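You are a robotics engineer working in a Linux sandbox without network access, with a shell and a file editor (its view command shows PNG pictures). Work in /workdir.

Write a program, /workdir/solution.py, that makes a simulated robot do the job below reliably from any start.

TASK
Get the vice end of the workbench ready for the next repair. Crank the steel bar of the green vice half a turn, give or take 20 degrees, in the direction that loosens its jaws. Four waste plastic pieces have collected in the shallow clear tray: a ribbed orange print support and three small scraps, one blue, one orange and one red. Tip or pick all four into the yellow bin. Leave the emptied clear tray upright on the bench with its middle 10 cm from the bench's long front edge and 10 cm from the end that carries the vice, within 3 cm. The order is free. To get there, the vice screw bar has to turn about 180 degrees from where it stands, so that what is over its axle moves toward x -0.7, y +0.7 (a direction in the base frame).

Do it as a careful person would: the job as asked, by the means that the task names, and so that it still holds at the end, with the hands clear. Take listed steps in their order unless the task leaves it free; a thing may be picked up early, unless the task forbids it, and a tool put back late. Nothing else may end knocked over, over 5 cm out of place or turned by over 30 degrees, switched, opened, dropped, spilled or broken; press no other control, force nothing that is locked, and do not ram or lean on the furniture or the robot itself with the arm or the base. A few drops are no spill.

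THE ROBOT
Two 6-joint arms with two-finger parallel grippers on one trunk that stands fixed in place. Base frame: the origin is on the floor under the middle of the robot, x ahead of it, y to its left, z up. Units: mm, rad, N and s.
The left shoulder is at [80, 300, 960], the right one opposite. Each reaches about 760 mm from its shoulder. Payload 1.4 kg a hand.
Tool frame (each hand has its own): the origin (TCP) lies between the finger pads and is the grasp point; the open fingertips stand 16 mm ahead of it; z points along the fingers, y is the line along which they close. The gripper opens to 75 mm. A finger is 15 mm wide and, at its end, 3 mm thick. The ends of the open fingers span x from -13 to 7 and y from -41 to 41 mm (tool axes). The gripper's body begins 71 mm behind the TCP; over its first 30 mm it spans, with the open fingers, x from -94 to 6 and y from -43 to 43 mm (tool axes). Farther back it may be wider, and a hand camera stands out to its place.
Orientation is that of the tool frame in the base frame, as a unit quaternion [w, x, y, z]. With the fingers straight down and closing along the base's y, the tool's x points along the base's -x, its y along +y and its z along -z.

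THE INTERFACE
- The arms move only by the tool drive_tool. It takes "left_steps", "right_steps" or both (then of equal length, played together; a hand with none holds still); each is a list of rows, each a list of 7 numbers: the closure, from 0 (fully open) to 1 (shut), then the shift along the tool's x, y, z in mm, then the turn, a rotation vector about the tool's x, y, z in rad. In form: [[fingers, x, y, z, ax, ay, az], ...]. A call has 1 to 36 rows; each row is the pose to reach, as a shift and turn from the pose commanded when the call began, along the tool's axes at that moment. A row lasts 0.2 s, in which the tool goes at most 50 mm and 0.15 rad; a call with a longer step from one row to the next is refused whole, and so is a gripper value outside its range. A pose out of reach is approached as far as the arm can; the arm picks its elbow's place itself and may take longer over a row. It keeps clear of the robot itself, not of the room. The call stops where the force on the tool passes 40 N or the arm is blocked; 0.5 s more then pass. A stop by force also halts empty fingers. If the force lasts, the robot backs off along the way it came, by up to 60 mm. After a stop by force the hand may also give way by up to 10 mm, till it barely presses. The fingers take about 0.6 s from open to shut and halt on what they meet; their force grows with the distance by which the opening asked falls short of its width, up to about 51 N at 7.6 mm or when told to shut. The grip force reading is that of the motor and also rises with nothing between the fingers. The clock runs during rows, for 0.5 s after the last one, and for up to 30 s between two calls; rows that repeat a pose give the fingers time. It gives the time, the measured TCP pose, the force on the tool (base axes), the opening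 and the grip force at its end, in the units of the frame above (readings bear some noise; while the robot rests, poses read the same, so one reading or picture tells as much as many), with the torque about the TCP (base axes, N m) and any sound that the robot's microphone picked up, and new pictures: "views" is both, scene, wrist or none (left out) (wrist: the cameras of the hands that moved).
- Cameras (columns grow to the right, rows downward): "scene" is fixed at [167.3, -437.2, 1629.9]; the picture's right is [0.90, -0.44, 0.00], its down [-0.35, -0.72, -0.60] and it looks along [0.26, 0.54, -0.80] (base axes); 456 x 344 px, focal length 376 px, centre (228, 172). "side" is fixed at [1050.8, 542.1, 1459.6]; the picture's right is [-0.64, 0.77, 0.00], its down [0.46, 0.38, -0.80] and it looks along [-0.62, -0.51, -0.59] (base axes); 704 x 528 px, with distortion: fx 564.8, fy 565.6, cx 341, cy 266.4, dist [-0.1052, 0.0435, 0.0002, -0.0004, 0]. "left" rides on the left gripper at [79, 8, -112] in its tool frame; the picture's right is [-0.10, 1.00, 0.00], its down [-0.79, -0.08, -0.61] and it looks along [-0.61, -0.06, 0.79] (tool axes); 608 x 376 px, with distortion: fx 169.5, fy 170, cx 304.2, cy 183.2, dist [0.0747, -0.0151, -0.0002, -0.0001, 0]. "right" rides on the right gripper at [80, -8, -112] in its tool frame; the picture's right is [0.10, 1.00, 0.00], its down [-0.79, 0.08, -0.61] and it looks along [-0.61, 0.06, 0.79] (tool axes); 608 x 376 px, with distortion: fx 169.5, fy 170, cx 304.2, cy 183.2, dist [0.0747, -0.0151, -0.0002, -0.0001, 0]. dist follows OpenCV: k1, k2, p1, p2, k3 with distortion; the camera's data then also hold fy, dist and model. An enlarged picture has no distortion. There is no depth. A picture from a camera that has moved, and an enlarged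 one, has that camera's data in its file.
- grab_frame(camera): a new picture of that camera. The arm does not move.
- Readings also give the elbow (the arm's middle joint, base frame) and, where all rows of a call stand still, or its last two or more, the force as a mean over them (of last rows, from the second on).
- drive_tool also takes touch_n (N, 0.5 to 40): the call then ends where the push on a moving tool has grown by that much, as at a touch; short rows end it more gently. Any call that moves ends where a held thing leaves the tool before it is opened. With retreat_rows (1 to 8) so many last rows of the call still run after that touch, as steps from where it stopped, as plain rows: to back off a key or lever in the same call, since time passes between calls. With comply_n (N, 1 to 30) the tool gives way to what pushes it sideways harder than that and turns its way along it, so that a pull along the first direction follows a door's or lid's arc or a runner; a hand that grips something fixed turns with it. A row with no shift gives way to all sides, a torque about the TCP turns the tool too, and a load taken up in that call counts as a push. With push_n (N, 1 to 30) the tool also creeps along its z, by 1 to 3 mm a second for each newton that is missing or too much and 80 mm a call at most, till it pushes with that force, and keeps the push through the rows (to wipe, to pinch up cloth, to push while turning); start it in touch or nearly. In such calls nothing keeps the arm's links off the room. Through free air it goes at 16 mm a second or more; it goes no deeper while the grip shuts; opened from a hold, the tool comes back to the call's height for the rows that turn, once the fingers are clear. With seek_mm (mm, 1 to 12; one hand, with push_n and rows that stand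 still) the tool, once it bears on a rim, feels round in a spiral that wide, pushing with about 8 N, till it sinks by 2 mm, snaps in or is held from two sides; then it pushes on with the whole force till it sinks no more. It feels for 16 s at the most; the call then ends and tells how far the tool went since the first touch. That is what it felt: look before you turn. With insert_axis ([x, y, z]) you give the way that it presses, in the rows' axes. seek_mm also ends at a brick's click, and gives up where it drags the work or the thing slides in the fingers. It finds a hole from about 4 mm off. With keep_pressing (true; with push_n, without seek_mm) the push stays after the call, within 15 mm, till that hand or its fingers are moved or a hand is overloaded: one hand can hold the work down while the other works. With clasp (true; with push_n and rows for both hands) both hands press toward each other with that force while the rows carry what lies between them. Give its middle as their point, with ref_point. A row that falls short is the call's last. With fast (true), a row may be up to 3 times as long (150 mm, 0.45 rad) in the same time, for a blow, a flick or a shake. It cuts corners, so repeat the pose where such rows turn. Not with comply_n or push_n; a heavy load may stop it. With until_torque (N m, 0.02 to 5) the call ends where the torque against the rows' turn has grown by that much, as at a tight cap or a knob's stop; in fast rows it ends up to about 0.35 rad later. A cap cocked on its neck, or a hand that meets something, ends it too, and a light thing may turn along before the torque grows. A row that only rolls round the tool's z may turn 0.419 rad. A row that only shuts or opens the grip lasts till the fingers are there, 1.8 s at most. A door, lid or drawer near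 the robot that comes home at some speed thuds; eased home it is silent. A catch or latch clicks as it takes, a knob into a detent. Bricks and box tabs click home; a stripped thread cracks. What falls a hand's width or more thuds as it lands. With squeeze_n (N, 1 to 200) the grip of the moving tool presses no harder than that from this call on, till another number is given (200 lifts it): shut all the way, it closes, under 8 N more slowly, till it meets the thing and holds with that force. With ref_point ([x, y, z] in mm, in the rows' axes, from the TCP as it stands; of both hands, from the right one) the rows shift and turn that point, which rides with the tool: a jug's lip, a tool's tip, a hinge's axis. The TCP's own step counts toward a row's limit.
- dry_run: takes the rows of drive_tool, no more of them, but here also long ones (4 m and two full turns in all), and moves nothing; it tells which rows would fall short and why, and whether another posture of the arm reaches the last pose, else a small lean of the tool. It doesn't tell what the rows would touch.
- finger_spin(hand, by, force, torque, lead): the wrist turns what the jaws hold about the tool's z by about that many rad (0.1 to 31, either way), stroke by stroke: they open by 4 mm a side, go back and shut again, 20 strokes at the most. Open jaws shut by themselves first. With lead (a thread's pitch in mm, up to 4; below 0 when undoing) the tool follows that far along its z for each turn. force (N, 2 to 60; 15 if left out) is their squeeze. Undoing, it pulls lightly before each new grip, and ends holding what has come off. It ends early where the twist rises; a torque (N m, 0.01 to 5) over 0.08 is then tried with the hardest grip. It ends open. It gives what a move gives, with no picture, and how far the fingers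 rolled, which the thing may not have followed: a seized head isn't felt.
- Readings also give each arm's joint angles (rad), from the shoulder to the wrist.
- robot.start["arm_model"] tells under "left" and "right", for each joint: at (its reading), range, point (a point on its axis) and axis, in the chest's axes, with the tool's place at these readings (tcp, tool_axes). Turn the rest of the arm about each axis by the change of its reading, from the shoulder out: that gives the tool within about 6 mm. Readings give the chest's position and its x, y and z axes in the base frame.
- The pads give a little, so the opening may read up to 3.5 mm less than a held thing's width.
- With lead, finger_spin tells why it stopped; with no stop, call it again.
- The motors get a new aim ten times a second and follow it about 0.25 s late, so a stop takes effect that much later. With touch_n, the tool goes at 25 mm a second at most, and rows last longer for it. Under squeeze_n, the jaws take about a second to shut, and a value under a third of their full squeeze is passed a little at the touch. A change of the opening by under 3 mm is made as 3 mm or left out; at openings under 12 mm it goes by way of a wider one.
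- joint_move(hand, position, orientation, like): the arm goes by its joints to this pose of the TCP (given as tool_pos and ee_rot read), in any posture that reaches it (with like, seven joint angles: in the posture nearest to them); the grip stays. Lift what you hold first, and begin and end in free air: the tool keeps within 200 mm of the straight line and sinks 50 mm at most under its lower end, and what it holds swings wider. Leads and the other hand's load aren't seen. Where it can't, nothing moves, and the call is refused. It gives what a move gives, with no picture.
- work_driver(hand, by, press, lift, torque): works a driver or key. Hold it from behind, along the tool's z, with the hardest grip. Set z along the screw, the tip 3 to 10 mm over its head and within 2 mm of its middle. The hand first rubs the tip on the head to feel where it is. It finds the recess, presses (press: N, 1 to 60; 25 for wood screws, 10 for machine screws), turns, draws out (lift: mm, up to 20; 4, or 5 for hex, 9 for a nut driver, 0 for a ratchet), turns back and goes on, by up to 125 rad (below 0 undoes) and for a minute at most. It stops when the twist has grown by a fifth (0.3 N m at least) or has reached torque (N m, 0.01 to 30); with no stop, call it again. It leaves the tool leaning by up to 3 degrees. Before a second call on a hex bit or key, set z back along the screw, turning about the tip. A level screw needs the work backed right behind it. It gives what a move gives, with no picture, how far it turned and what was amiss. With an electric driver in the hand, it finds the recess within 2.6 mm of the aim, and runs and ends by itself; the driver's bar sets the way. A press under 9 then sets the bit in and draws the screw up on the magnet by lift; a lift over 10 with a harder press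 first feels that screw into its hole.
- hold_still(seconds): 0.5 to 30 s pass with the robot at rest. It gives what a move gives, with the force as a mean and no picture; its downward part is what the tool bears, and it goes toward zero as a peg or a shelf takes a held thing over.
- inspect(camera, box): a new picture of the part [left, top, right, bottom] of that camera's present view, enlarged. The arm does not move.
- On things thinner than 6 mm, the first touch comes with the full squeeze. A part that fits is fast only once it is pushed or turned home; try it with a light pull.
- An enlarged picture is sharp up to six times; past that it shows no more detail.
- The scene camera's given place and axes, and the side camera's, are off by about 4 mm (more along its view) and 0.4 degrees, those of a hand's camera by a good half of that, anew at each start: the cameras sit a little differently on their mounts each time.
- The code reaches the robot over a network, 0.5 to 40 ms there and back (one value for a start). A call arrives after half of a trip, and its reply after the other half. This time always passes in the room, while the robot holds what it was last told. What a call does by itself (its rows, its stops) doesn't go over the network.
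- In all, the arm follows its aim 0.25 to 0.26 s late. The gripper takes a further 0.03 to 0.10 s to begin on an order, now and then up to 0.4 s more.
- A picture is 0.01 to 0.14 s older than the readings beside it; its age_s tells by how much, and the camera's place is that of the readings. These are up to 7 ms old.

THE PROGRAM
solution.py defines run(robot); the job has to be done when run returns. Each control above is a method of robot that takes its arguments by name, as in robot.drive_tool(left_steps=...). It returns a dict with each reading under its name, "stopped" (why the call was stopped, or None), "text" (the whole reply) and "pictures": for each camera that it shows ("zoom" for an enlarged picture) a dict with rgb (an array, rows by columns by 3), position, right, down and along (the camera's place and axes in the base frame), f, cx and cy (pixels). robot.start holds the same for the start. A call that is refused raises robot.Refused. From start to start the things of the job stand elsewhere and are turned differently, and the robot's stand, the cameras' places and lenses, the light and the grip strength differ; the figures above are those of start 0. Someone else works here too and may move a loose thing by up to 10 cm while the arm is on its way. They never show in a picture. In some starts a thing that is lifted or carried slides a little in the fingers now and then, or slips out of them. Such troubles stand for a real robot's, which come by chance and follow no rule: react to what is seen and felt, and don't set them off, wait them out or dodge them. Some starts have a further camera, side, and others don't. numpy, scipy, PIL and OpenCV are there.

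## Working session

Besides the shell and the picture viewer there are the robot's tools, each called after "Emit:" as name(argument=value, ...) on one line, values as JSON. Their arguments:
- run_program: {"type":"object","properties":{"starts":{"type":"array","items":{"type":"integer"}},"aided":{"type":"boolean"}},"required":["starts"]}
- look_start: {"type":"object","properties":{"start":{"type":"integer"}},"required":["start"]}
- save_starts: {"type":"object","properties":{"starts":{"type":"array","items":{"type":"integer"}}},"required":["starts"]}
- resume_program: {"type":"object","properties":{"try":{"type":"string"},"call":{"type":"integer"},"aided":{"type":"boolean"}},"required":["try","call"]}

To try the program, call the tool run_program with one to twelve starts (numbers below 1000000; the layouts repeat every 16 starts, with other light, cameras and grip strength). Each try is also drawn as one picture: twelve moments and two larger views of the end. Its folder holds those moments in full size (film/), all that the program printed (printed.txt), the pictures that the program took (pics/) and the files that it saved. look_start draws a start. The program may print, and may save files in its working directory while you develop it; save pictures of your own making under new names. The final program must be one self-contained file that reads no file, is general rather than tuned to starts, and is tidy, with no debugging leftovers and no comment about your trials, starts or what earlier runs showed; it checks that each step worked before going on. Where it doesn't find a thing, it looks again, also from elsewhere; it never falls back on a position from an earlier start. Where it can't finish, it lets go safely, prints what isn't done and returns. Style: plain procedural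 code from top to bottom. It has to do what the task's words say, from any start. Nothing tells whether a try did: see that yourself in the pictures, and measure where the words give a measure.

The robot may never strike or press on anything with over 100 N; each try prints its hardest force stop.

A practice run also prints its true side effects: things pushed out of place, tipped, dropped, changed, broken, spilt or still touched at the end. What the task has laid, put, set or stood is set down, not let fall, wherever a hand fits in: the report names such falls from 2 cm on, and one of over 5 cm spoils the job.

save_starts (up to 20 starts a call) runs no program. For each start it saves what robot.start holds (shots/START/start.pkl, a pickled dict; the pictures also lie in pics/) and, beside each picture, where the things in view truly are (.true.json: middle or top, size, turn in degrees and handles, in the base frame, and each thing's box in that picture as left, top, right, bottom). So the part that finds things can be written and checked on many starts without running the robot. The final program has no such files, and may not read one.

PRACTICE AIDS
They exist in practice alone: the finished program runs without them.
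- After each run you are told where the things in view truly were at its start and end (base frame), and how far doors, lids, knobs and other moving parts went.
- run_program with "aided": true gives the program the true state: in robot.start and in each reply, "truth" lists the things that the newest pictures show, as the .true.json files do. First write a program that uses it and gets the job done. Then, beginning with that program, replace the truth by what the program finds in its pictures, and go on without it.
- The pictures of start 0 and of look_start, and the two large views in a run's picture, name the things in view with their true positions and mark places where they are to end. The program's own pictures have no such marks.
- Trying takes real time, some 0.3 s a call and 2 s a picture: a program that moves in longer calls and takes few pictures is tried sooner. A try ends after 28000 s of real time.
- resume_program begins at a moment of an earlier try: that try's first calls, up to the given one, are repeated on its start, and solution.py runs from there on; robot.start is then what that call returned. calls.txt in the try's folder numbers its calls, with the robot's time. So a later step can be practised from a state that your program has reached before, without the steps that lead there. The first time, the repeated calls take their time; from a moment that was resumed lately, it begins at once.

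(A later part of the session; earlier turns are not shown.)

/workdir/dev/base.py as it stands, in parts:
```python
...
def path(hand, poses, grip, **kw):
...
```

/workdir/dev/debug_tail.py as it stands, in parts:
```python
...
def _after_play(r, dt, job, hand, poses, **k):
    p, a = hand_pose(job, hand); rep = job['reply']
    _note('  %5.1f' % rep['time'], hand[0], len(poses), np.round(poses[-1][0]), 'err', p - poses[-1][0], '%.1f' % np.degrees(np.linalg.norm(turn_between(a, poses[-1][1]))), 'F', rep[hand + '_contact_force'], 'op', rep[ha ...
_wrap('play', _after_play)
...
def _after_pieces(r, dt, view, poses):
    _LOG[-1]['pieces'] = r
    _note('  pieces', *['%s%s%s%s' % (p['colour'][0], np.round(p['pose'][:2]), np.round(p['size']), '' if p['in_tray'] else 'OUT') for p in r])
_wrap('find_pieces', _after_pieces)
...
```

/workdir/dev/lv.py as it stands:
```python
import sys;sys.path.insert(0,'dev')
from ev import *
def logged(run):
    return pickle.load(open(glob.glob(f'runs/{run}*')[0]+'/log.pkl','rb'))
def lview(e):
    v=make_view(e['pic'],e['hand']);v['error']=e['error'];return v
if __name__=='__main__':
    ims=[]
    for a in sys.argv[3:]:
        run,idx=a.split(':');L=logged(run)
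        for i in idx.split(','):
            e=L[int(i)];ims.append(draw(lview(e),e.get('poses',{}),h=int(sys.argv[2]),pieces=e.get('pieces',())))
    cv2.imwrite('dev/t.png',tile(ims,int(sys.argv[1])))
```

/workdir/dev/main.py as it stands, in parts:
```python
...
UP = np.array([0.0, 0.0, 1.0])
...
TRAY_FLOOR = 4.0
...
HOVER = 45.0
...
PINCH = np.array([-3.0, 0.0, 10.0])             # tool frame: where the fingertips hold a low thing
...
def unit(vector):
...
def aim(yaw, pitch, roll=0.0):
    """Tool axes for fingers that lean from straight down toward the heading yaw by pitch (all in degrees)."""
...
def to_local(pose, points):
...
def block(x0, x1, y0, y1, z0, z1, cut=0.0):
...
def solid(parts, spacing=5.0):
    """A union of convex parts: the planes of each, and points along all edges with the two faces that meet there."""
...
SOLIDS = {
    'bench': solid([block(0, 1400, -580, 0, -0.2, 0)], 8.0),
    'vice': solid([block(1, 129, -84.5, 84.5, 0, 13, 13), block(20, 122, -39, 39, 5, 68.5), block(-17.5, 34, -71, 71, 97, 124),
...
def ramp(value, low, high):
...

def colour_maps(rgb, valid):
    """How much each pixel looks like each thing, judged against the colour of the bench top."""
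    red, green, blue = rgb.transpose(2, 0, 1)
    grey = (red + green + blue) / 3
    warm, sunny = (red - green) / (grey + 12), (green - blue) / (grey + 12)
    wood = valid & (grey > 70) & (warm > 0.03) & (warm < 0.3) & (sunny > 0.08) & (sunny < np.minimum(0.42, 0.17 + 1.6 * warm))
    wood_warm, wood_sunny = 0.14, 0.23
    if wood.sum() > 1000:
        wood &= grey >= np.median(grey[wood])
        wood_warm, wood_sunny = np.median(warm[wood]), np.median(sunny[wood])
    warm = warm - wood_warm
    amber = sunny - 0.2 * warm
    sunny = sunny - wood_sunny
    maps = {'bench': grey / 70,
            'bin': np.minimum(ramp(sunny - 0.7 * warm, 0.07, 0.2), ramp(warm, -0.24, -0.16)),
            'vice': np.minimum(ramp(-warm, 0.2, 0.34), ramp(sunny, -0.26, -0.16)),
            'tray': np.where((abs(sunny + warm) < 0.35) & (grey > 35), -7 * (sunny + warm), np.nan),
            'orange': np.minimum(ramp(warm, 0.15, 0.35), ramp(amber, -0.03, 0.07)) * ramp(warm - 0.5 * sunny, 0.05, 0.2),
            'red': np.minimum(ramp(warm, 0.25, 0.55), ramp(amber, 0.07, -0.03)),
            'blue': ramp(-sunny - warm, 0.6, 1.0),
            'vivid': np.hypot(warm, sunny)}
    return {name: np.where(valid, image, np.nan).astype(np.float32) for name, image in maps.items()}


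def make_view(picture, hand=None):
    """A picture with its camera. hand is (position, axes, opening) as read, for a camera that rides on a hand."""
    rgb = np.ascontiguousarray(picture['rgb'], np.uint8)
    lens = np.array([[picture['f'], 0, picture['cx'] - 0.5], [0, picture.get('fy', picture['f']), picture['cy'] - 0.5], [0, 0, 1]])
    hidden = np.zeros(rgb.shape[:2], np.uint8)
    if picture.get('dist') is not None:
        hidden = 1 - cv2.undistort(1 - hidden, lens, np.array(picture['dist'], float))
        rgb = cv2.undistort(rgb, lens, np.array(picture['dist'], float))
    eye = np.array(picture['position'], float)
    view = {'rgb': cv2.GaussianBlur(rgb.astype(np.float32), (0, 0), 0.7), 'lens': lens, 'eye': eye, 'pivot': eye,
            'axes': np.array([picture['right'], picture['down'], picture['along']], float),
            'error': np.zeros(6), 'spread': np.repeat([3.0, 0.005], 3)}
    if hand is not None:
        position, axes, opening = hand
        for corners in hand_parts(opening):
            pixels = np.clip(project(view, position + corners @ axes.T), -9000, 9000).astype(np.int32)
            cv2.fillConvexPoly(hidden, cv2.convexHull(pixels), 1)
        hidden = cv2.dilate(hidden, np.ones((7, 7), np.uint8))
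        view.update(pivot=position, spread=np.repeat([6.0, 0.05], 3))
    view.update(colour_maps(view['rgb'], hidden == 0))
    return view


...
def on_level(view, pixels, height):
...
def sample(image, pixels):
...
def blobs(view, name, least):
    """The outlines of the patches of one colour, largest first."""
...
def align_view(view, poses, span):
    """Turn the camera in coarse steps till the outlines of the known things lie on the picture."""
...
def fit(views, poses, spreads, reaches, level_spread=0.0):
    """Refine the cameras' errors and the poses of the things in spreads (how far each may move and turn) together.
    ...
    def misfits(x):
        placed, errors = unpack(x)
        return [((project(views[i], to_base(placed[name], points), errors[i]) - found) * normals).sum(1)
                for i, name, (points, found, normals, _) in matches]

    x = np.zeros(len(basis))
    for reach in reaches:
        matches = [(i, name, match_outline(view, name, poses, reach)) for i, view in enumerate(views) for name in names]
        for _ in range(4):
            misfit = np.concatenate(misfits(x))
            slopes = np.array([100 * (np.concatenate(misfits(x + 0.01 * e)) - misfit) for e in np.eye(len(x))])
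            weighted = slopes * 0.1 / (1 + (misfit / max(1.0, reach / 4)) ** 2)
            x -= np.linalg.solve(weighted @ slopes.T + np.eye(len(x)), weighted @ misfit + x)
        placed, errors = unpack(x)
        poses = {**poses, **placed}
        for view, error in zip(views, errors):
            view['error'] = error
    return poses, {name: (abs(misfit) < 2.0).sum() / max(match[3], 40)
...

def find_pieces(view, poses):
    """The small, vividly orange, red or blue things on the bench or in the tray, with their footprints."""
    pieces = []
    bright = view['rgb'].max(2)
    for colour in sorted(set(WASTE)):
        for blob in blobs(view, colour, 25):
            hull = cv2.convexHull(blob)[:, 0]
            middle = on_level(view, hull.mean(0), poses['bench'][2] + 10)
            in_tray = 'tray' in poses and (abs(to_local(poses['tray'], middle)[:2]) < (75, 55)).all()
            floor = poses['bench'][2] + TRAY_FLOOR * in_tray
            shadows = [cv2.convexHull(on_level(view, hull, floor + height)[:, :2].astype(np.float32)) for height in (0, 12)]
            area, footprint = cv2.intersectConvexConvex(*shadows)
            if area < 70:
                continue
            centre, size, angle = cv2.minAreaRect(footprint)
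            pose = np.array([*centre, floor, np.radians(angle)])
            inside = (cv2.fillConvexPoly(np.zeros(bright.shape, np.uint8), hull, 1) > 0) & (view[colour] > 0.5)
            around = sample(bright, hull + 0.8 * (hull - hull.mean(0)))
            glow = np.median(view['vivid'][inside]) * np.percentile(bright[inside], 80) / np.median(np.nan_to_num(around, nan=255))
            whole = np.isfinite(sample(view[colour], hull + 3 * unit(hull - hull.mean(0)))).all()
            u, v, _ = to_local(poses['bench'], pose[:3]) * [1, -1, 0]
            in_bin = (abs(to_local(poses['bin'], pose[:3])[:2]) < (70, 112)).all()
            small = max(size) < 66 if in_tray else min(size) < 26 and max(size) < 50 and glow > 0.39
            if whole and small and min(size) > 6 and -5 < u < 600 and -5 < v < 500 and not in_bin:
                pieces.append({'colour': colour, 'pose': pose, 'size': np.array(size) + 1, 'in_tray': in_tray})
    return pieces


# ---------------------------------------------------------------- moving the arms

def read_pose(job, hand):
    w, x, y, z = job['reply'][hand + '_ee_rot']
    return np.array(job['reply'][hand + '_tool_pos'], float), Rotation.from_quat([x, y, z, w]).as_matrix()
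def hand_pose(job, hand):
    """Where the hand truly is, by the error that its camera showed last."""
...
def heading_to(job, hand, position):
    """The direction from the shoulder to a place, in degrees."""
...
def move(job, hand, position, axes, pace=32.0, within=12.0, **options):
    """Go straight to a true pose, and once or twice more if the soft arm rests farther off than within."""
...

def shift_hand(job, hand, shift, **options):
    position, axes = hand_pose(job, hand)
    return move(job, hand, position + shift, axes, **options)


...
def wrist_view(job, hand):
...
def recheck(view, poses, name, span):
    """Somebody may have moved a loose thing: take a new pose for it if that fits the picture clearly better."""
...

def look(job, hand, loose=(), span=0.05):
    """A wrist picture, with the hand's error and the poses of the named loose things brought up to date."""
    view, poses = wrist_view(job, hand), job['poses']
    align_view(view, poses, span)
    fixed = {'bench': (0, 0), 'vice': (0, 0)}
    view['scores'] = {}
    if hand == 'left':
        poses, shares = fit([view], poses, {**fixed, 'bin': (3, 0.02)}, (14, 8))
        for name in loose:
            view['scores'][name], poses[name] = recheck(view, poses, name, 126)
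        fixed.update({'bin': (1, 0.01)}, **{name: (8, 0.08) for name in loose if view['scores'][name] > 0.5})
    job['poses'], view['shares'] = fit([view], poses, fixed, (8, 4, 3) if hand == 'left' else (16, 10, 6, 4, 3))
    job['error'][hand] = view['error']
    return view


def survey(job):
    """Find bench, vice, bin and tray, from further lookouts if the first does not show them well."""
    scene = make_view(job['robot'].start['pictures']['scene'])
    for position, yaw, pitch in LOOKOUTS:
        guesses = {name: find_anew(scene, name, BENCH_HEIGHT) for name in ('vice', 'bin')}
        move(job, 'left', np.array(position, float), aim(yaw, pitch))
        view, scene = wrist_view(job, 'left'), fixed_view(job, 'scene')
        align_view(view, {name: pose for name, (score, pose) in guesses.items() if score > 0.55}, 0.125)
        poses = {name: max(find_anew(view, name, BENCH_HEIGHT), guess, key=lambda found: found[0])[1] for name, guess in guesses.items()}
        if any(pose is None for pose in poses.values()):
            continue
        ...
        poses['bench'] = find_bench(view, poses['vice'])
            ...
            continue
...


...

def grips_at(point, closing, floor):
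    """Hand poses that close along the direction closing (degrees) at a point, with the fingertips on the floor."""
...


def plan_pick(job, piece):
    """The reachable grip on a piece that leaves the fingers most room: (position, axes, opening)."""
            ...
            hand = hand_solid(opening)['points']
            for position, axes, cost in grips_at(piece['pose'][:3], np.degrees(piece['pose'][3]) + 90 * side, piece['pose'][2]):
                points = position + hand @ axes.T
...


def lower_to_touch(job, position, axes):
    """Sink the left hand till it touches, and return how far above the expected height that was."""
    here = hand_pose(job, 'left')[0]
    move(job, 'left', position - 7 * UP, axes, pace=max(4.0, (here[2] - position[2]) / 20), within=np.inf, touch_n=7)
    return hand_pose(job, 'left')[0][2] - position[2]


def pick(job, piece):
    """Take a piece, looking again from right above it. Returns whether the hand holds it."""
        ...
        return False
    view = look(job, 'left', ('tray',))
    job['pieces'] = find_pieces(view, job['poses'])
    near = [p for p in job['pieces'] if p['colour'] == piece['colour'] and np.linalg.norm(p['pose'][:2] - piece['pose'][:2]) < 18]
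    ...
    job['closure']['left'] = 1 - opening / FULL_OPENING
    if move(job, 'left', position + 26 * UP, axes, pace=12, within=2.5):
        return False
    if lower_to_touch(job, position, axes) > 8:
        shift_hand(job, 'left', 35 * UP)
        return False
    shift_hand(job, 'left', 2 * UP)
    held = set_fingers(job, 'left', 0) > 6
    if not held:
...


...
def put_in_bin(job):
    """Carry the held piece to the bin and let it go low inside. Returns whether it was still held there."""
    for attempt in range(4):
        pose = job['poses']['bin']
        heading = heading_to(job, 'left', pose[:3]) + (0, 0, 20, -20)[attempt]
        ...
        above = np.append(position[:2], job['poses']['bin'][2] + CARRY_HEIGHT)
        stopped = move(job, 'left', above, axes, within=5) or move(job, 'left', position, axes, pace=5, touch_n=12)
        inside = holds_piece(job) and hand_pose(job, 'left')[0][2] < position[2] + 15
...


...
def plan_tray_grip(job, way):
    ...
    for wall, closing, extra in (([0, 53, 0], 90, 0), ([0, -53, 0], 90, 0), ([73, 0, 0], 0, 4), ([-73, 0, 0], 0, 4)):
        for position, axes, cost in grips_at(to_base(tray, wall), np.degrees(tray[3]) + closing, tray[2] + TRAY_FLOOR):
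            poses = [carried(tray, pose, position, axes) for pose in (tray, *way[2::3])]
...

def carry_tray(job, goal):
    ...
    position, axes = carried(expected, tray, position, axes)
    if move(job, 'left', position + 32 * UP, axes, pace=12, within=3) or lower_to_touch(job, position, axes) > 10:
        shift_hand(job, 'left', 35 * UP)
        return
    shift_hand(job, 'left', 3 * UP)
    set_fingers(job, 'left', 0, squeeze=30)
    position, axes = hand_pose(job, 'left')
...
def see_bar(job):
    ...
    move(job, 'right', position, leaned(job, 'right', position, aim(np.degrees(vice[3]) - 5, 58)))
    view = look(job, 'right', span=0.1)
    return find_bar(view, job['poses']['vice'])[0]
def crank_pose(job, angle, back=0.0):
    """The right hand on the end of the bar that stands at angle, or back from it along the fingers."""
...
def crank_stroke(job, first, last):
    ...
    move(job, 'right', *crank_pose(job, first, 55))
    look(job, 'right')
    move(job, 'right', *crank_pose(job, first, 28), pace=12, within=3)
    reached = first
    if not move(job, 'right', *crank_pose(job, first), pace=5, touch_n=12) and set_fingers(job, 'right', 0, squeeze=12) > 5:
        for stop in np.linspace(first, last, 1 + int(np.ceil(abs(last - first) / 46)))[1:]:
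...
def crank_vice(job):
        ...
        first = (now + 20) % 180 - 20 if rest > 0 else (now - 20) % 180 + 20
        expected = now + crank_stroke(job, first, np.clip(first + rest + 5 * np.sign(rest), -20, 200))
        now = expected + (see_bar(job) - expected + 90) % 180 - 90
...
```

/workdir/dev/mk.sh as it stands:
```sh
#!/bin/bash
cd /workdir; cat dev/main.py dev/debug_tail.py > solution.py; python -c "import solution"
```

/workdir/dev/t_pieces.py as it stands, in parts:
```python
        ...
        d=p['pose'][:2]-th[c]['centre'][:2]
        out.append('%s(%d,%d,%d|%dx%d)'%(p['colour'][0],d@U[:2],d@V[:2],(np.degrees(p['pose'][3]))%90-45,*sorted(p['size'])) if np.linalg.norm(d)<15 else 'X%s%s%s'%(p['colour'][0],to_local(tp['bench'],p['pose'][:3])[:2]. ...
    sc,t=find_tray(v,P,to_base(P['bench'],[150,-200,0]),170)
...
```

View /workdir/dev/t.png

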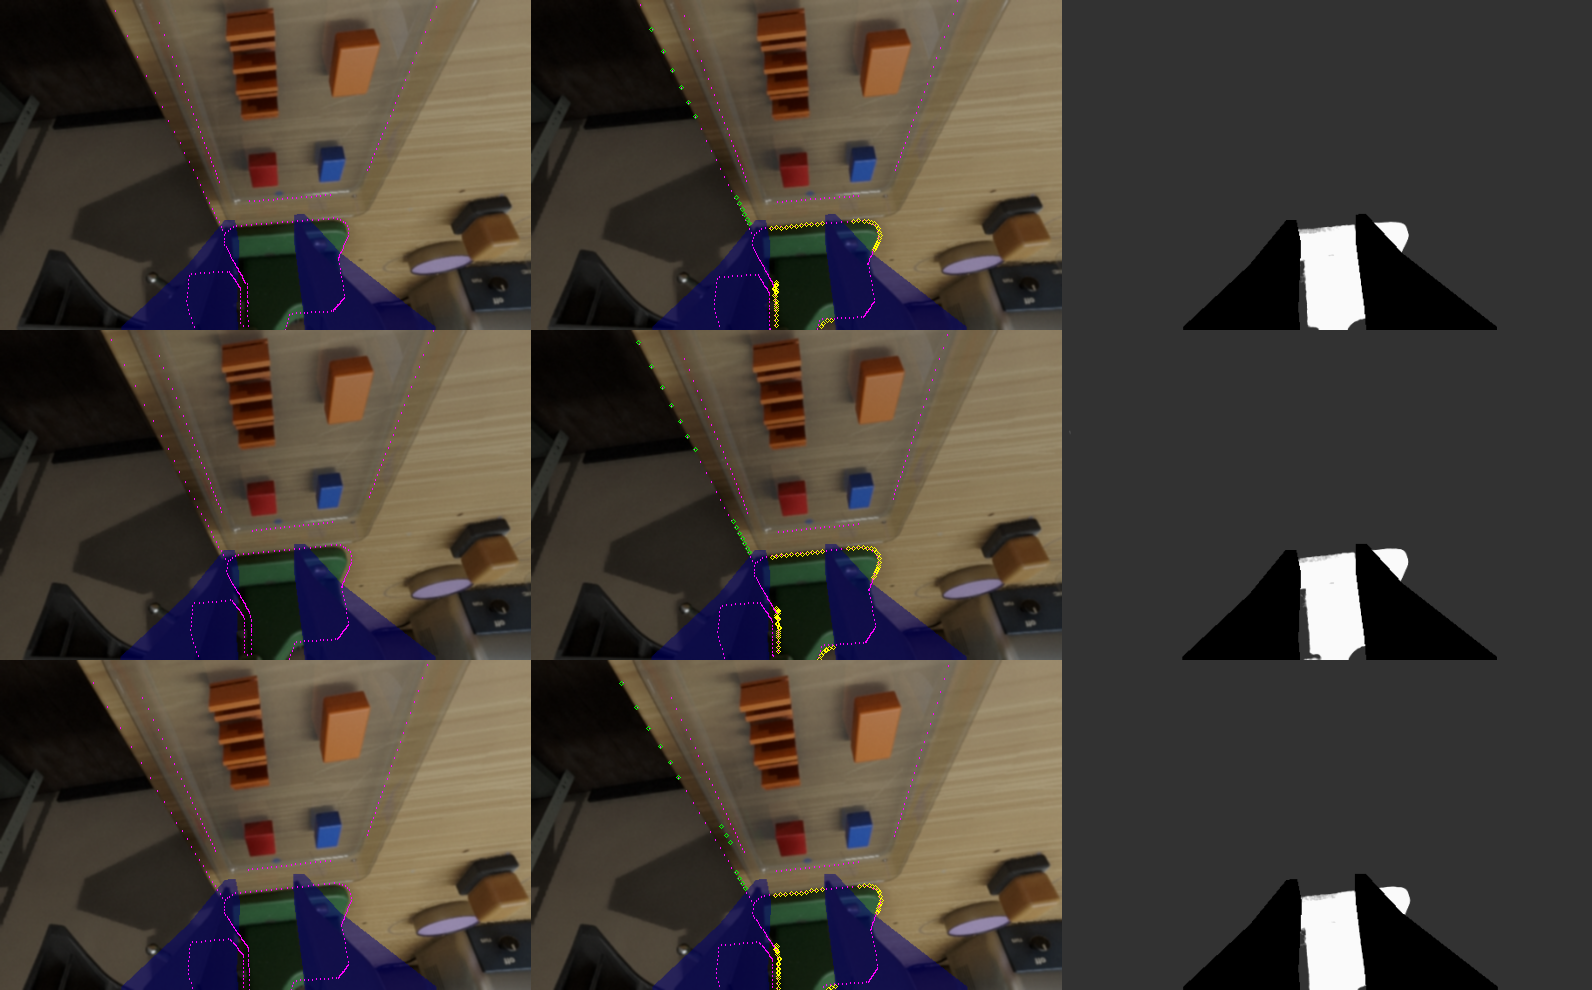

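```bash
cd /workdir; python - <<'E'
s=open('dev/main.py').read()
def rep(a,b,n=1):
    global s
    assert s.count(a)>=1,a
    s=s.replace(a,b)
def between(a,b,new):
    global s
    i=s.index(a);j=s.index(b,i);s=s[:i]+new+s[j:]
between("def colour_maps","def make_view",'''def colour_maps(rgb, valid):
    """How much each pixel looks like each thing, judged against the colour of the bench top."""
    red, green, blue = rgb.transpose(2, 0, 1)
    grey = (red + green + blue) / 3 + 12
    warm, sunny = (red - green) / grey, (green - blue) / grey
    wood = valid & (grey > 70) & (warm > 0.03) & (warm < 0.3) & (sunny > 0.08) & (sunny < np.minimum(0.42, 0.17 + 1.6 * warm))
    wood_grey, wood_warm, wood_sunny = 150.0, 0.14, 0.23
    if wood.sum() > 1000:
        wood &= grey >= np.median(grey[wood])
        wood_grey, wood_warm, wood_sunny = (np.median(image[wood]) for image in (grey, warm, sunny))
    warm, sunny = warm - wood_warm, sunny - wood_sunny
    glossy = ramp((red - green) / wood_grey - wood_warm, 0.06, 0.18)
    maps = {'bench': (2 * grey + 4 * (green - blue)) / wood_grey,
            'bin': np.minimum(ramp(sunny - 0.7 * warm, 0.07, 0.2), ramp(warm, -0.24, -0.16)),
            'vice': np.minimum(ramp(-warm, 0.2, 0.34), ramp(sunny, -0.26, -0.16)),
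            'tray': np.where((abs(sunny + warm) < 0.35) & (grey > 47), -7 * (sunny + warm), np.nan),
            'warm': np.maximum(ramp(warm, 0.22, 0.42), glossy) * ramp(warm - 0.5 * sunny, 0.05, 0.2),
            'blue': np.maximum(ramp(-sunny - warm, 0.6, 1.0), ramp((blue - red) / wood_grey, 0.15, 0.35)),
            'vivid': np.hypot(warm, sunny)}
    return {name: np.where(valid, image, np.nan).astype(np.float32) for name, image in maps.items()}


''')
rep("solid([block(0, 1400, -580, 0, -0.2, 0)], 8.0)","solid([block(0, 1400, -580, 0, -0.2, 0)])")
between("def find_pieces","# ---------------------------------------------------------------- moving",'''def find_pieces(view, poses):
    """The small, vividly orange, red or blue things on the bench or in the tray, with their footprints."""
    pieces = []
    bright = view['rgb'].max(2)
    for shade in ('warm', 'blue'):
        for blob in blobs(view, shade, 25):
            hull = cv2.convexHull(blob)[:, 0]
            middle = on_level(view, hull.mean(0), poses['bench'][2] + 10)
            in_tray = (abs(to_local(poses['tray'], middle)[:2]) < (75, 55)).all()
            floor = poses['bench'][2] + TRAY_FLOOR * in_tray
            shadows = [cv2.convexHull(on_level(view, hull, floor + height)[:, :2].astype(np.float32)) for height in (0, 12)]
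            area, footprint = cv2.intersectConvexConvex(*shadows)
            if area < 70:
                continue
            centre, size, angle = cv2.minAreaRect(footprint)
            pose = np.array([*centre, floor, np.radians(angle)])
            inside = (cv2.fillConvexPoly(np.zeros(bright.shape, np.uint8), hull, 1) > 0) & (view[shade] > 0.5)
            core = inside & (view['vivid'] >= np.percentile(view['vivid'][inside], 70))
            red, green, blue = np.median(view['rgb'][core], axis=0)
            colour = 'blue' if shade == 'blue' else 'orange' if green - blue > 0.2 * (red - green) else 'red'
            around = sample(bright, hull + 0.8 * (hull - hull.mean(0)))
            glow = np.median(view['vivid'][inside]) * np.percentile(bright[inside], 80) / np.median(np.nan_to_num(around, nan=255))
            whole = np.isfinite(sample(view[shade], hull + 3 * unit(hull - hull.mean(0)))).all()
            u, v, _ = to_local(poses['bench'], pose[:3]) * [1, -1, 0]
            in_bin = (abs(to_local(poses['bin'], pose[:3])[:2]) < (70, 112)).all()
            small = max(size) < 66 if in_tray else min(size) < 26 and max(size) < 50 and glow > 0.39
            if whole and small and min(size) > 6 and -5 < u < 600 and -5 < v < 500 and not in_bin:
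                pieces.append({'colour': colour, 'pose': pose, 'size': np.array(size), 'in_tray': in_tray, 'glow': glow})
    return pieces


''')
between("def look(job","def survey",'''def look(job, hand, loose=(), doubt=1.0):
    """A wrist picture, with the hand's error and the poses of the named loose things brought up to date.

    doubt tells how much the error may have changed since the last look: 1 after a move across the bench.
    """
    view, poses = wrist_view(job, hand), job['poses']
    view['spread'] = doubt * np.repeat([4.0, 0.025], 3)
    if doubt >= 1:
        align_view(view, poses, 0.05 * doubt)
    spreads = {'bench': (0, 0), 'vice': (0, 0), 'bin': (3, 0.02)}
    poses, _ = fit([view], poses, spreads, (14, 8) if doubt >= 1 else (6,))
    view['scores'] = {}
    for name in loose:
        view['scores'][name], poses[name] = recheck(view, poses, name, 126)
        if view['scores'][name] > 0.5:
            spreads[name] = (8, 0.08)
    view['error'], view['spread'] = view['error'], 0.5 * view['spread']
    job['poses'], view['shares'] = fit([view], poses, spreads, (8, 4, 3))
    job['error'][hand] = view['error']
    return view


''')
rep("view['error'], view['spread'] = view['error'], 0.5 * view['spread']","view['spread'] = 0.5 * view['spread']")
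rep("look(job, 'right', span=0.1)","look(job, 'right', doubt=2.0)")
rep("view = look(job, 'left', ('tray',))","view = look(job, 'left', ('tray',), doubt=0.4)")
rep("    look(job, 'left', ('tray',))\n","    look(job, 'left', ('tray',), doubt=0.4)\n")
rep("    look(job, 'right')\n","    look(job, 'right', doubt=0.8)\n")
between("def grips_at","def plan_pick",'''def grips_at(job, point, closing, floor):
    """Left hand poses that close along closing (degrees) at a point, fingertips on the floor, each with a cost."""
    for heading in (closing - 90, closing + 90):
        aside = abs((heading - heading_to(job, 'left', point) + 180) % 360 - 180)
        for pitch in (4, 12, 20, 28, 36, 44):
            axes = aim(heading, pitch)
            position = point - axes @ PINCH
            position[2] = floor - (axes @ [5, 0, 16])[2]
            yield position, axes, 0.1 * abs(pitch - 18) + 0.05 * aside


''')
rep("grips_at(piece","grips_at(job, piece");rep("grips_at(to_base","grips_at(job, to_base")
between("def lower_to_touch","def pick(",'''def lower_to_touch(job, position, axes):
    """Sink the left hand till it rests on something, and return how far above the expected height that is."""
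    if not creep(job, 'left', position - 9 * UP, axes):
        shift_hand(job, 'left', UP * np.clip(hand_pose(job, 'left')[0][2] - position[2] + 6, 0, 12), within=np.inf)
    return hand_pose(job, 'left')[0][2] - position[2]


''')
rep('''def shift_hand(''','''def creep(job, hand, position, axes):
    """Go slowly to a pose, stopping at a touch. Joint friction can feel like one, so only a second stop counts."""
    for _ in range(4):
        before = hand_pose(job, hand)[0]
        stopped = move(job, hand, position, axes, pace=4.0, within=np.inf, touch_n=12)
        if not stopped or (_ and np.linalg.norm(hand_pose(job, hand)[0] - before) < 4):
            break
    return stopped


def shift_hand(''')
rep("for _ in range(4):\n        before","for attempt in range(4):\n        before");rep("(_ and np","(attempt and np")
rep('''    if move(job, 'left', position + 26 * UP, axes, pace=12, within=2.5):
        return False
    if lower_to_touch(job, position, axes) > 8:
        shift_hand(job, 'left', 35 * UP)
        return False
    shift_hand(job, 'left', 2 * UP)
''','''    if move(job, 'left', position + (HOVER - 5) * UP, axes, pace=4, within=4):
        return False
    if lower_to_touch(job, position, axes) > 8:
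        shift_hand(job, 'left', 35 * UP)
        return False
''')
rep("or move(job, 'left', position, axes, pace=5, touch_n=12)","or creep(job, 'left', position, axes)")
rep('''position + 32 * UP, axes, pace=12, within=3) or lower_to_touch(job, position, axes) > 10:
        shift_hand(job, 'left', 35 * UP)
        return
    shift_hand(job, 'left', 3 * UP)
''','''position + (HOVER + 5) * UP, axes, pace=4, within=4) or lower_to_touch(job, position, axes) > 10:
        shift_hand(job, 'left', 35 * UP)
        return
''')
rep("if not move(job, 'right', *crank_pose(job, first), pace=5, touch_n=12) and","if not creep(job, 'right', *crank_pose(job, first)) and")
rep("rest + 5 * np.sign(rest)","rest + 2 * np.sign(rest)")
open('dev/main.py','w').write(s)
s=open('dev/debug_tail.py').read()
rep("'' if p['in_tray'] else 'OUT')","'' if p['in_tray'] else 'OUT%.2f' % p['glow'])")
rep("k or '', r or '',","k or '', (r or '')[:90],")
open('dev/debug_tail.py','w').write(s)
E
dev/mk.sh; sed -i 's/^    sc,t=find_tray.*/    sc,t=0,tp["tray"]/' dev/t_pieces.py; sed -i "s/'X%s%s%s'%(p\['colour'\]\[0\],/'X%s%.2f%s%s'%(p['colour'][0],p['glow'],/" dev/t_pieces.py; python dev/t_pieces.py | cut -c1-170
cat > dev/t1.py <<'E'
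import sys;sys.path.insert(0,'dev')
from lv import *
for run in('007_start33','007_start34'):
  L=logged(run)
  for i in (3,4,5,6):
    print([(p['colour'],p['size'].round(),round(float(p['glow']),2)) for p in find_pieces(lview(L[i]),L[i]['poses'])])
E
python dev/t1.py
```

```text
33 o(0,-3,0|18x36) r(-1,0,3|18x21) o(-1,0,-1|14x18) Xo0.46[ 269 -362][20 28] Xb0.52[ 279 -463][49 19] b(0,0,5|11x17) 0.00 0.96 [0. 0. 0. 0.]
33 o(-1,-4,0|18x36) o(0,-1,0|15x18) r(-1,-1,2|19x20) b(0,-1,-2|13x17) 0.00 0.87 [0. 0. 0. 0.]
34 o(0,-3,1|18x35) r(0,0,0|18x20) o(-1,0,0|15x19) Xo0.43[ 264 -364][19 29] b(0,0,0|9x15) 0.00 0.95 [0. 0. 0. 0.]
34 o(0,0,0|18x36) o(-1,0,0|16x19) r(0,0,0|19x20) Xo0.47[ 263 -361][24 34] b(0,1,0|13x17) 0.00 0.90 [0. 0. 0. 0.]
35 o(0,-2,0|18x34) r(0,0,0|18x21) o(-1,-1,-2|14x17) b(0,0,2|10x15) 0.00 0.93 [0. 0. 0. 0.]
35 o(0,-1,0|18x36) o(-1,0,0|15x18) r(0,0,0|19x19) b(0,0,-1|12x17) 0.00 0.84 [0. 0. 0. 0.]
36 o(0,-3,0|18x36) r(-1,0,2|19x22) o(0,0,0|14x19) b(0,0,0|11x16) 0.00 0.80 [0. 0. 0. 0.]
36 o(0,-2,0|18x37) o(0,0,0|15x19) r(-1,0,-2|19x19) b(0,0,-1|12x17) 0.00 0.95 [0. 0. 0. 0.]
39 o(0,-4,1|18x36) r(0,-1,-3|19x20) o(-1,-1,0|14x18) Xo0.53[ 263 -362][18 28] b(0,0,0|10x15) 0.00 0.88 [0. 0. 0. 0.]
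39 o(-1,-4,0|18x36) o(-1,-3,1|15x18) r(0,-1,0|19x19) b(0,-1,-1|12x16) 0.00 0.84 [0. 0. 0. 0.]
40 o(0,-3,0|18x36) r(0,-1,-2|17x20) o(0,-2,0|14x19) Xo0.54[ 264 -366][25 37] b(0,0,0|10x16) 0.00 0.91 [0. 0. 0. 0.]
40 o(0,-2,0|18x36) o(0,-1,0|15x18) r(0,0,0|19x19) b(0,0,0|13x18) 0.00 0.91 [0. 0. 0. 0.]
41 o(0,-3,1|18x35) r(0,-1,-1|18x22) o(-1,-1,0|15x19) b(0,0,0|10x17) 0.00 0.89 [0. 0. 0. 0.]
41 o(0,-1,0|18x36) o(0,-1,0|15x18) r(0,0,0|19x19) b(0,0,0|13x18) 0.00 0.93 [0. 0. 0. 0.]
42 o(0,-3,0|18x35) r(0,0,-2|18x20) o(-1,-1,1|14x18) b(0,0,0|10x16) 0.00 0.93 [0. 0. 0. 0.]
42 o(0,-4,0|18x36) o(-1,-3,0|15x18) r(0,-2,0|18x19) b(0,-3,0|13x17) 0.00 0.80 [0. 0. 0. 0.]
44 o(0,-3,0|18x34) r(0,0,-2|17x20) o(0,-1,0|14x19) b(0,0,0|9x15) 0.00 0.93 [0. 0. 0. 0.]
44 o(0,0,0|17x37) o(0,0,1|16x18) r(0,0,0|18x19) b(0,0,0|13x15) 0.00 0.94 [0. 0. 0. 0.]
46 o(0,-2,0|18x34) r(0,0,0|18x20) o(-1,0,-2|13x18) b(0,0,-2|10x15) 0.00 0.82 [0. 0. 0. 0.]
46 o(0,0,0|18x36) o(0,0,0|16x18) r(0,2,0|18x19) b(0,1,0|13x17) 0.00 0.68 [0. 0. 0. 0.]
[('orange', array([18., 37.]), 0.55), ('orange', array([15., 19.]), 0.42), ('red', array([20., 21.]), 1.17), ('blue', array([13., 18.]), 1.2)]
[('orange', array([21., 40.]), 0.47), ('red', array([17., 20.]), 0.47), ('orange', array([14., 19.]), 0.52), ('blue', array([13., 20.]), 0.96)]
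[('orange', array([18., 38.]), 0.54), ('orange', array([16., 19.]), 0.42), ('red', array([20., 21.]), 1.15), ('orange', array([23., 36.]), 0.48), ('blue', array([13., 18.]), 1.2)]
[('orange', array([22., 40.]), 0.44), ('red', array([17., 20.]), 0.45), ('orange', array([14., 19.]), 0.5), ('blue', array([13., 20.]), 0.94)]
[('orange', array([18., 37.]), 0.73), ('orange', array([16., 19.]), 0.57), ('red', array([20., 20.]), 1.35), ('orange', array([22., 30.]), 0.42), ('blue', array([13., 17.]), 1.18)]
[('orange', array([18., 36.]), 0.81), ('orange', array([15., 19.]), 0.52), ('red', array([18., 19.]), 1.39), ('blue', array([12., 17.]), 1.23)]
[('orange', array([18., 37.]), 0.69), ('orange', array([16., 19.]), 0.58), ('red', array([20., 19.]), 1.32), ('blue', array([13., 15.]), 1.21)]
[('orange', array([18., 36.]), 0.77), ('orange', array([15., 19.]), 0.53), ('red', array([18., 19.]), 1.37), ('blue', array([12., 17.]), 1.22)]
```

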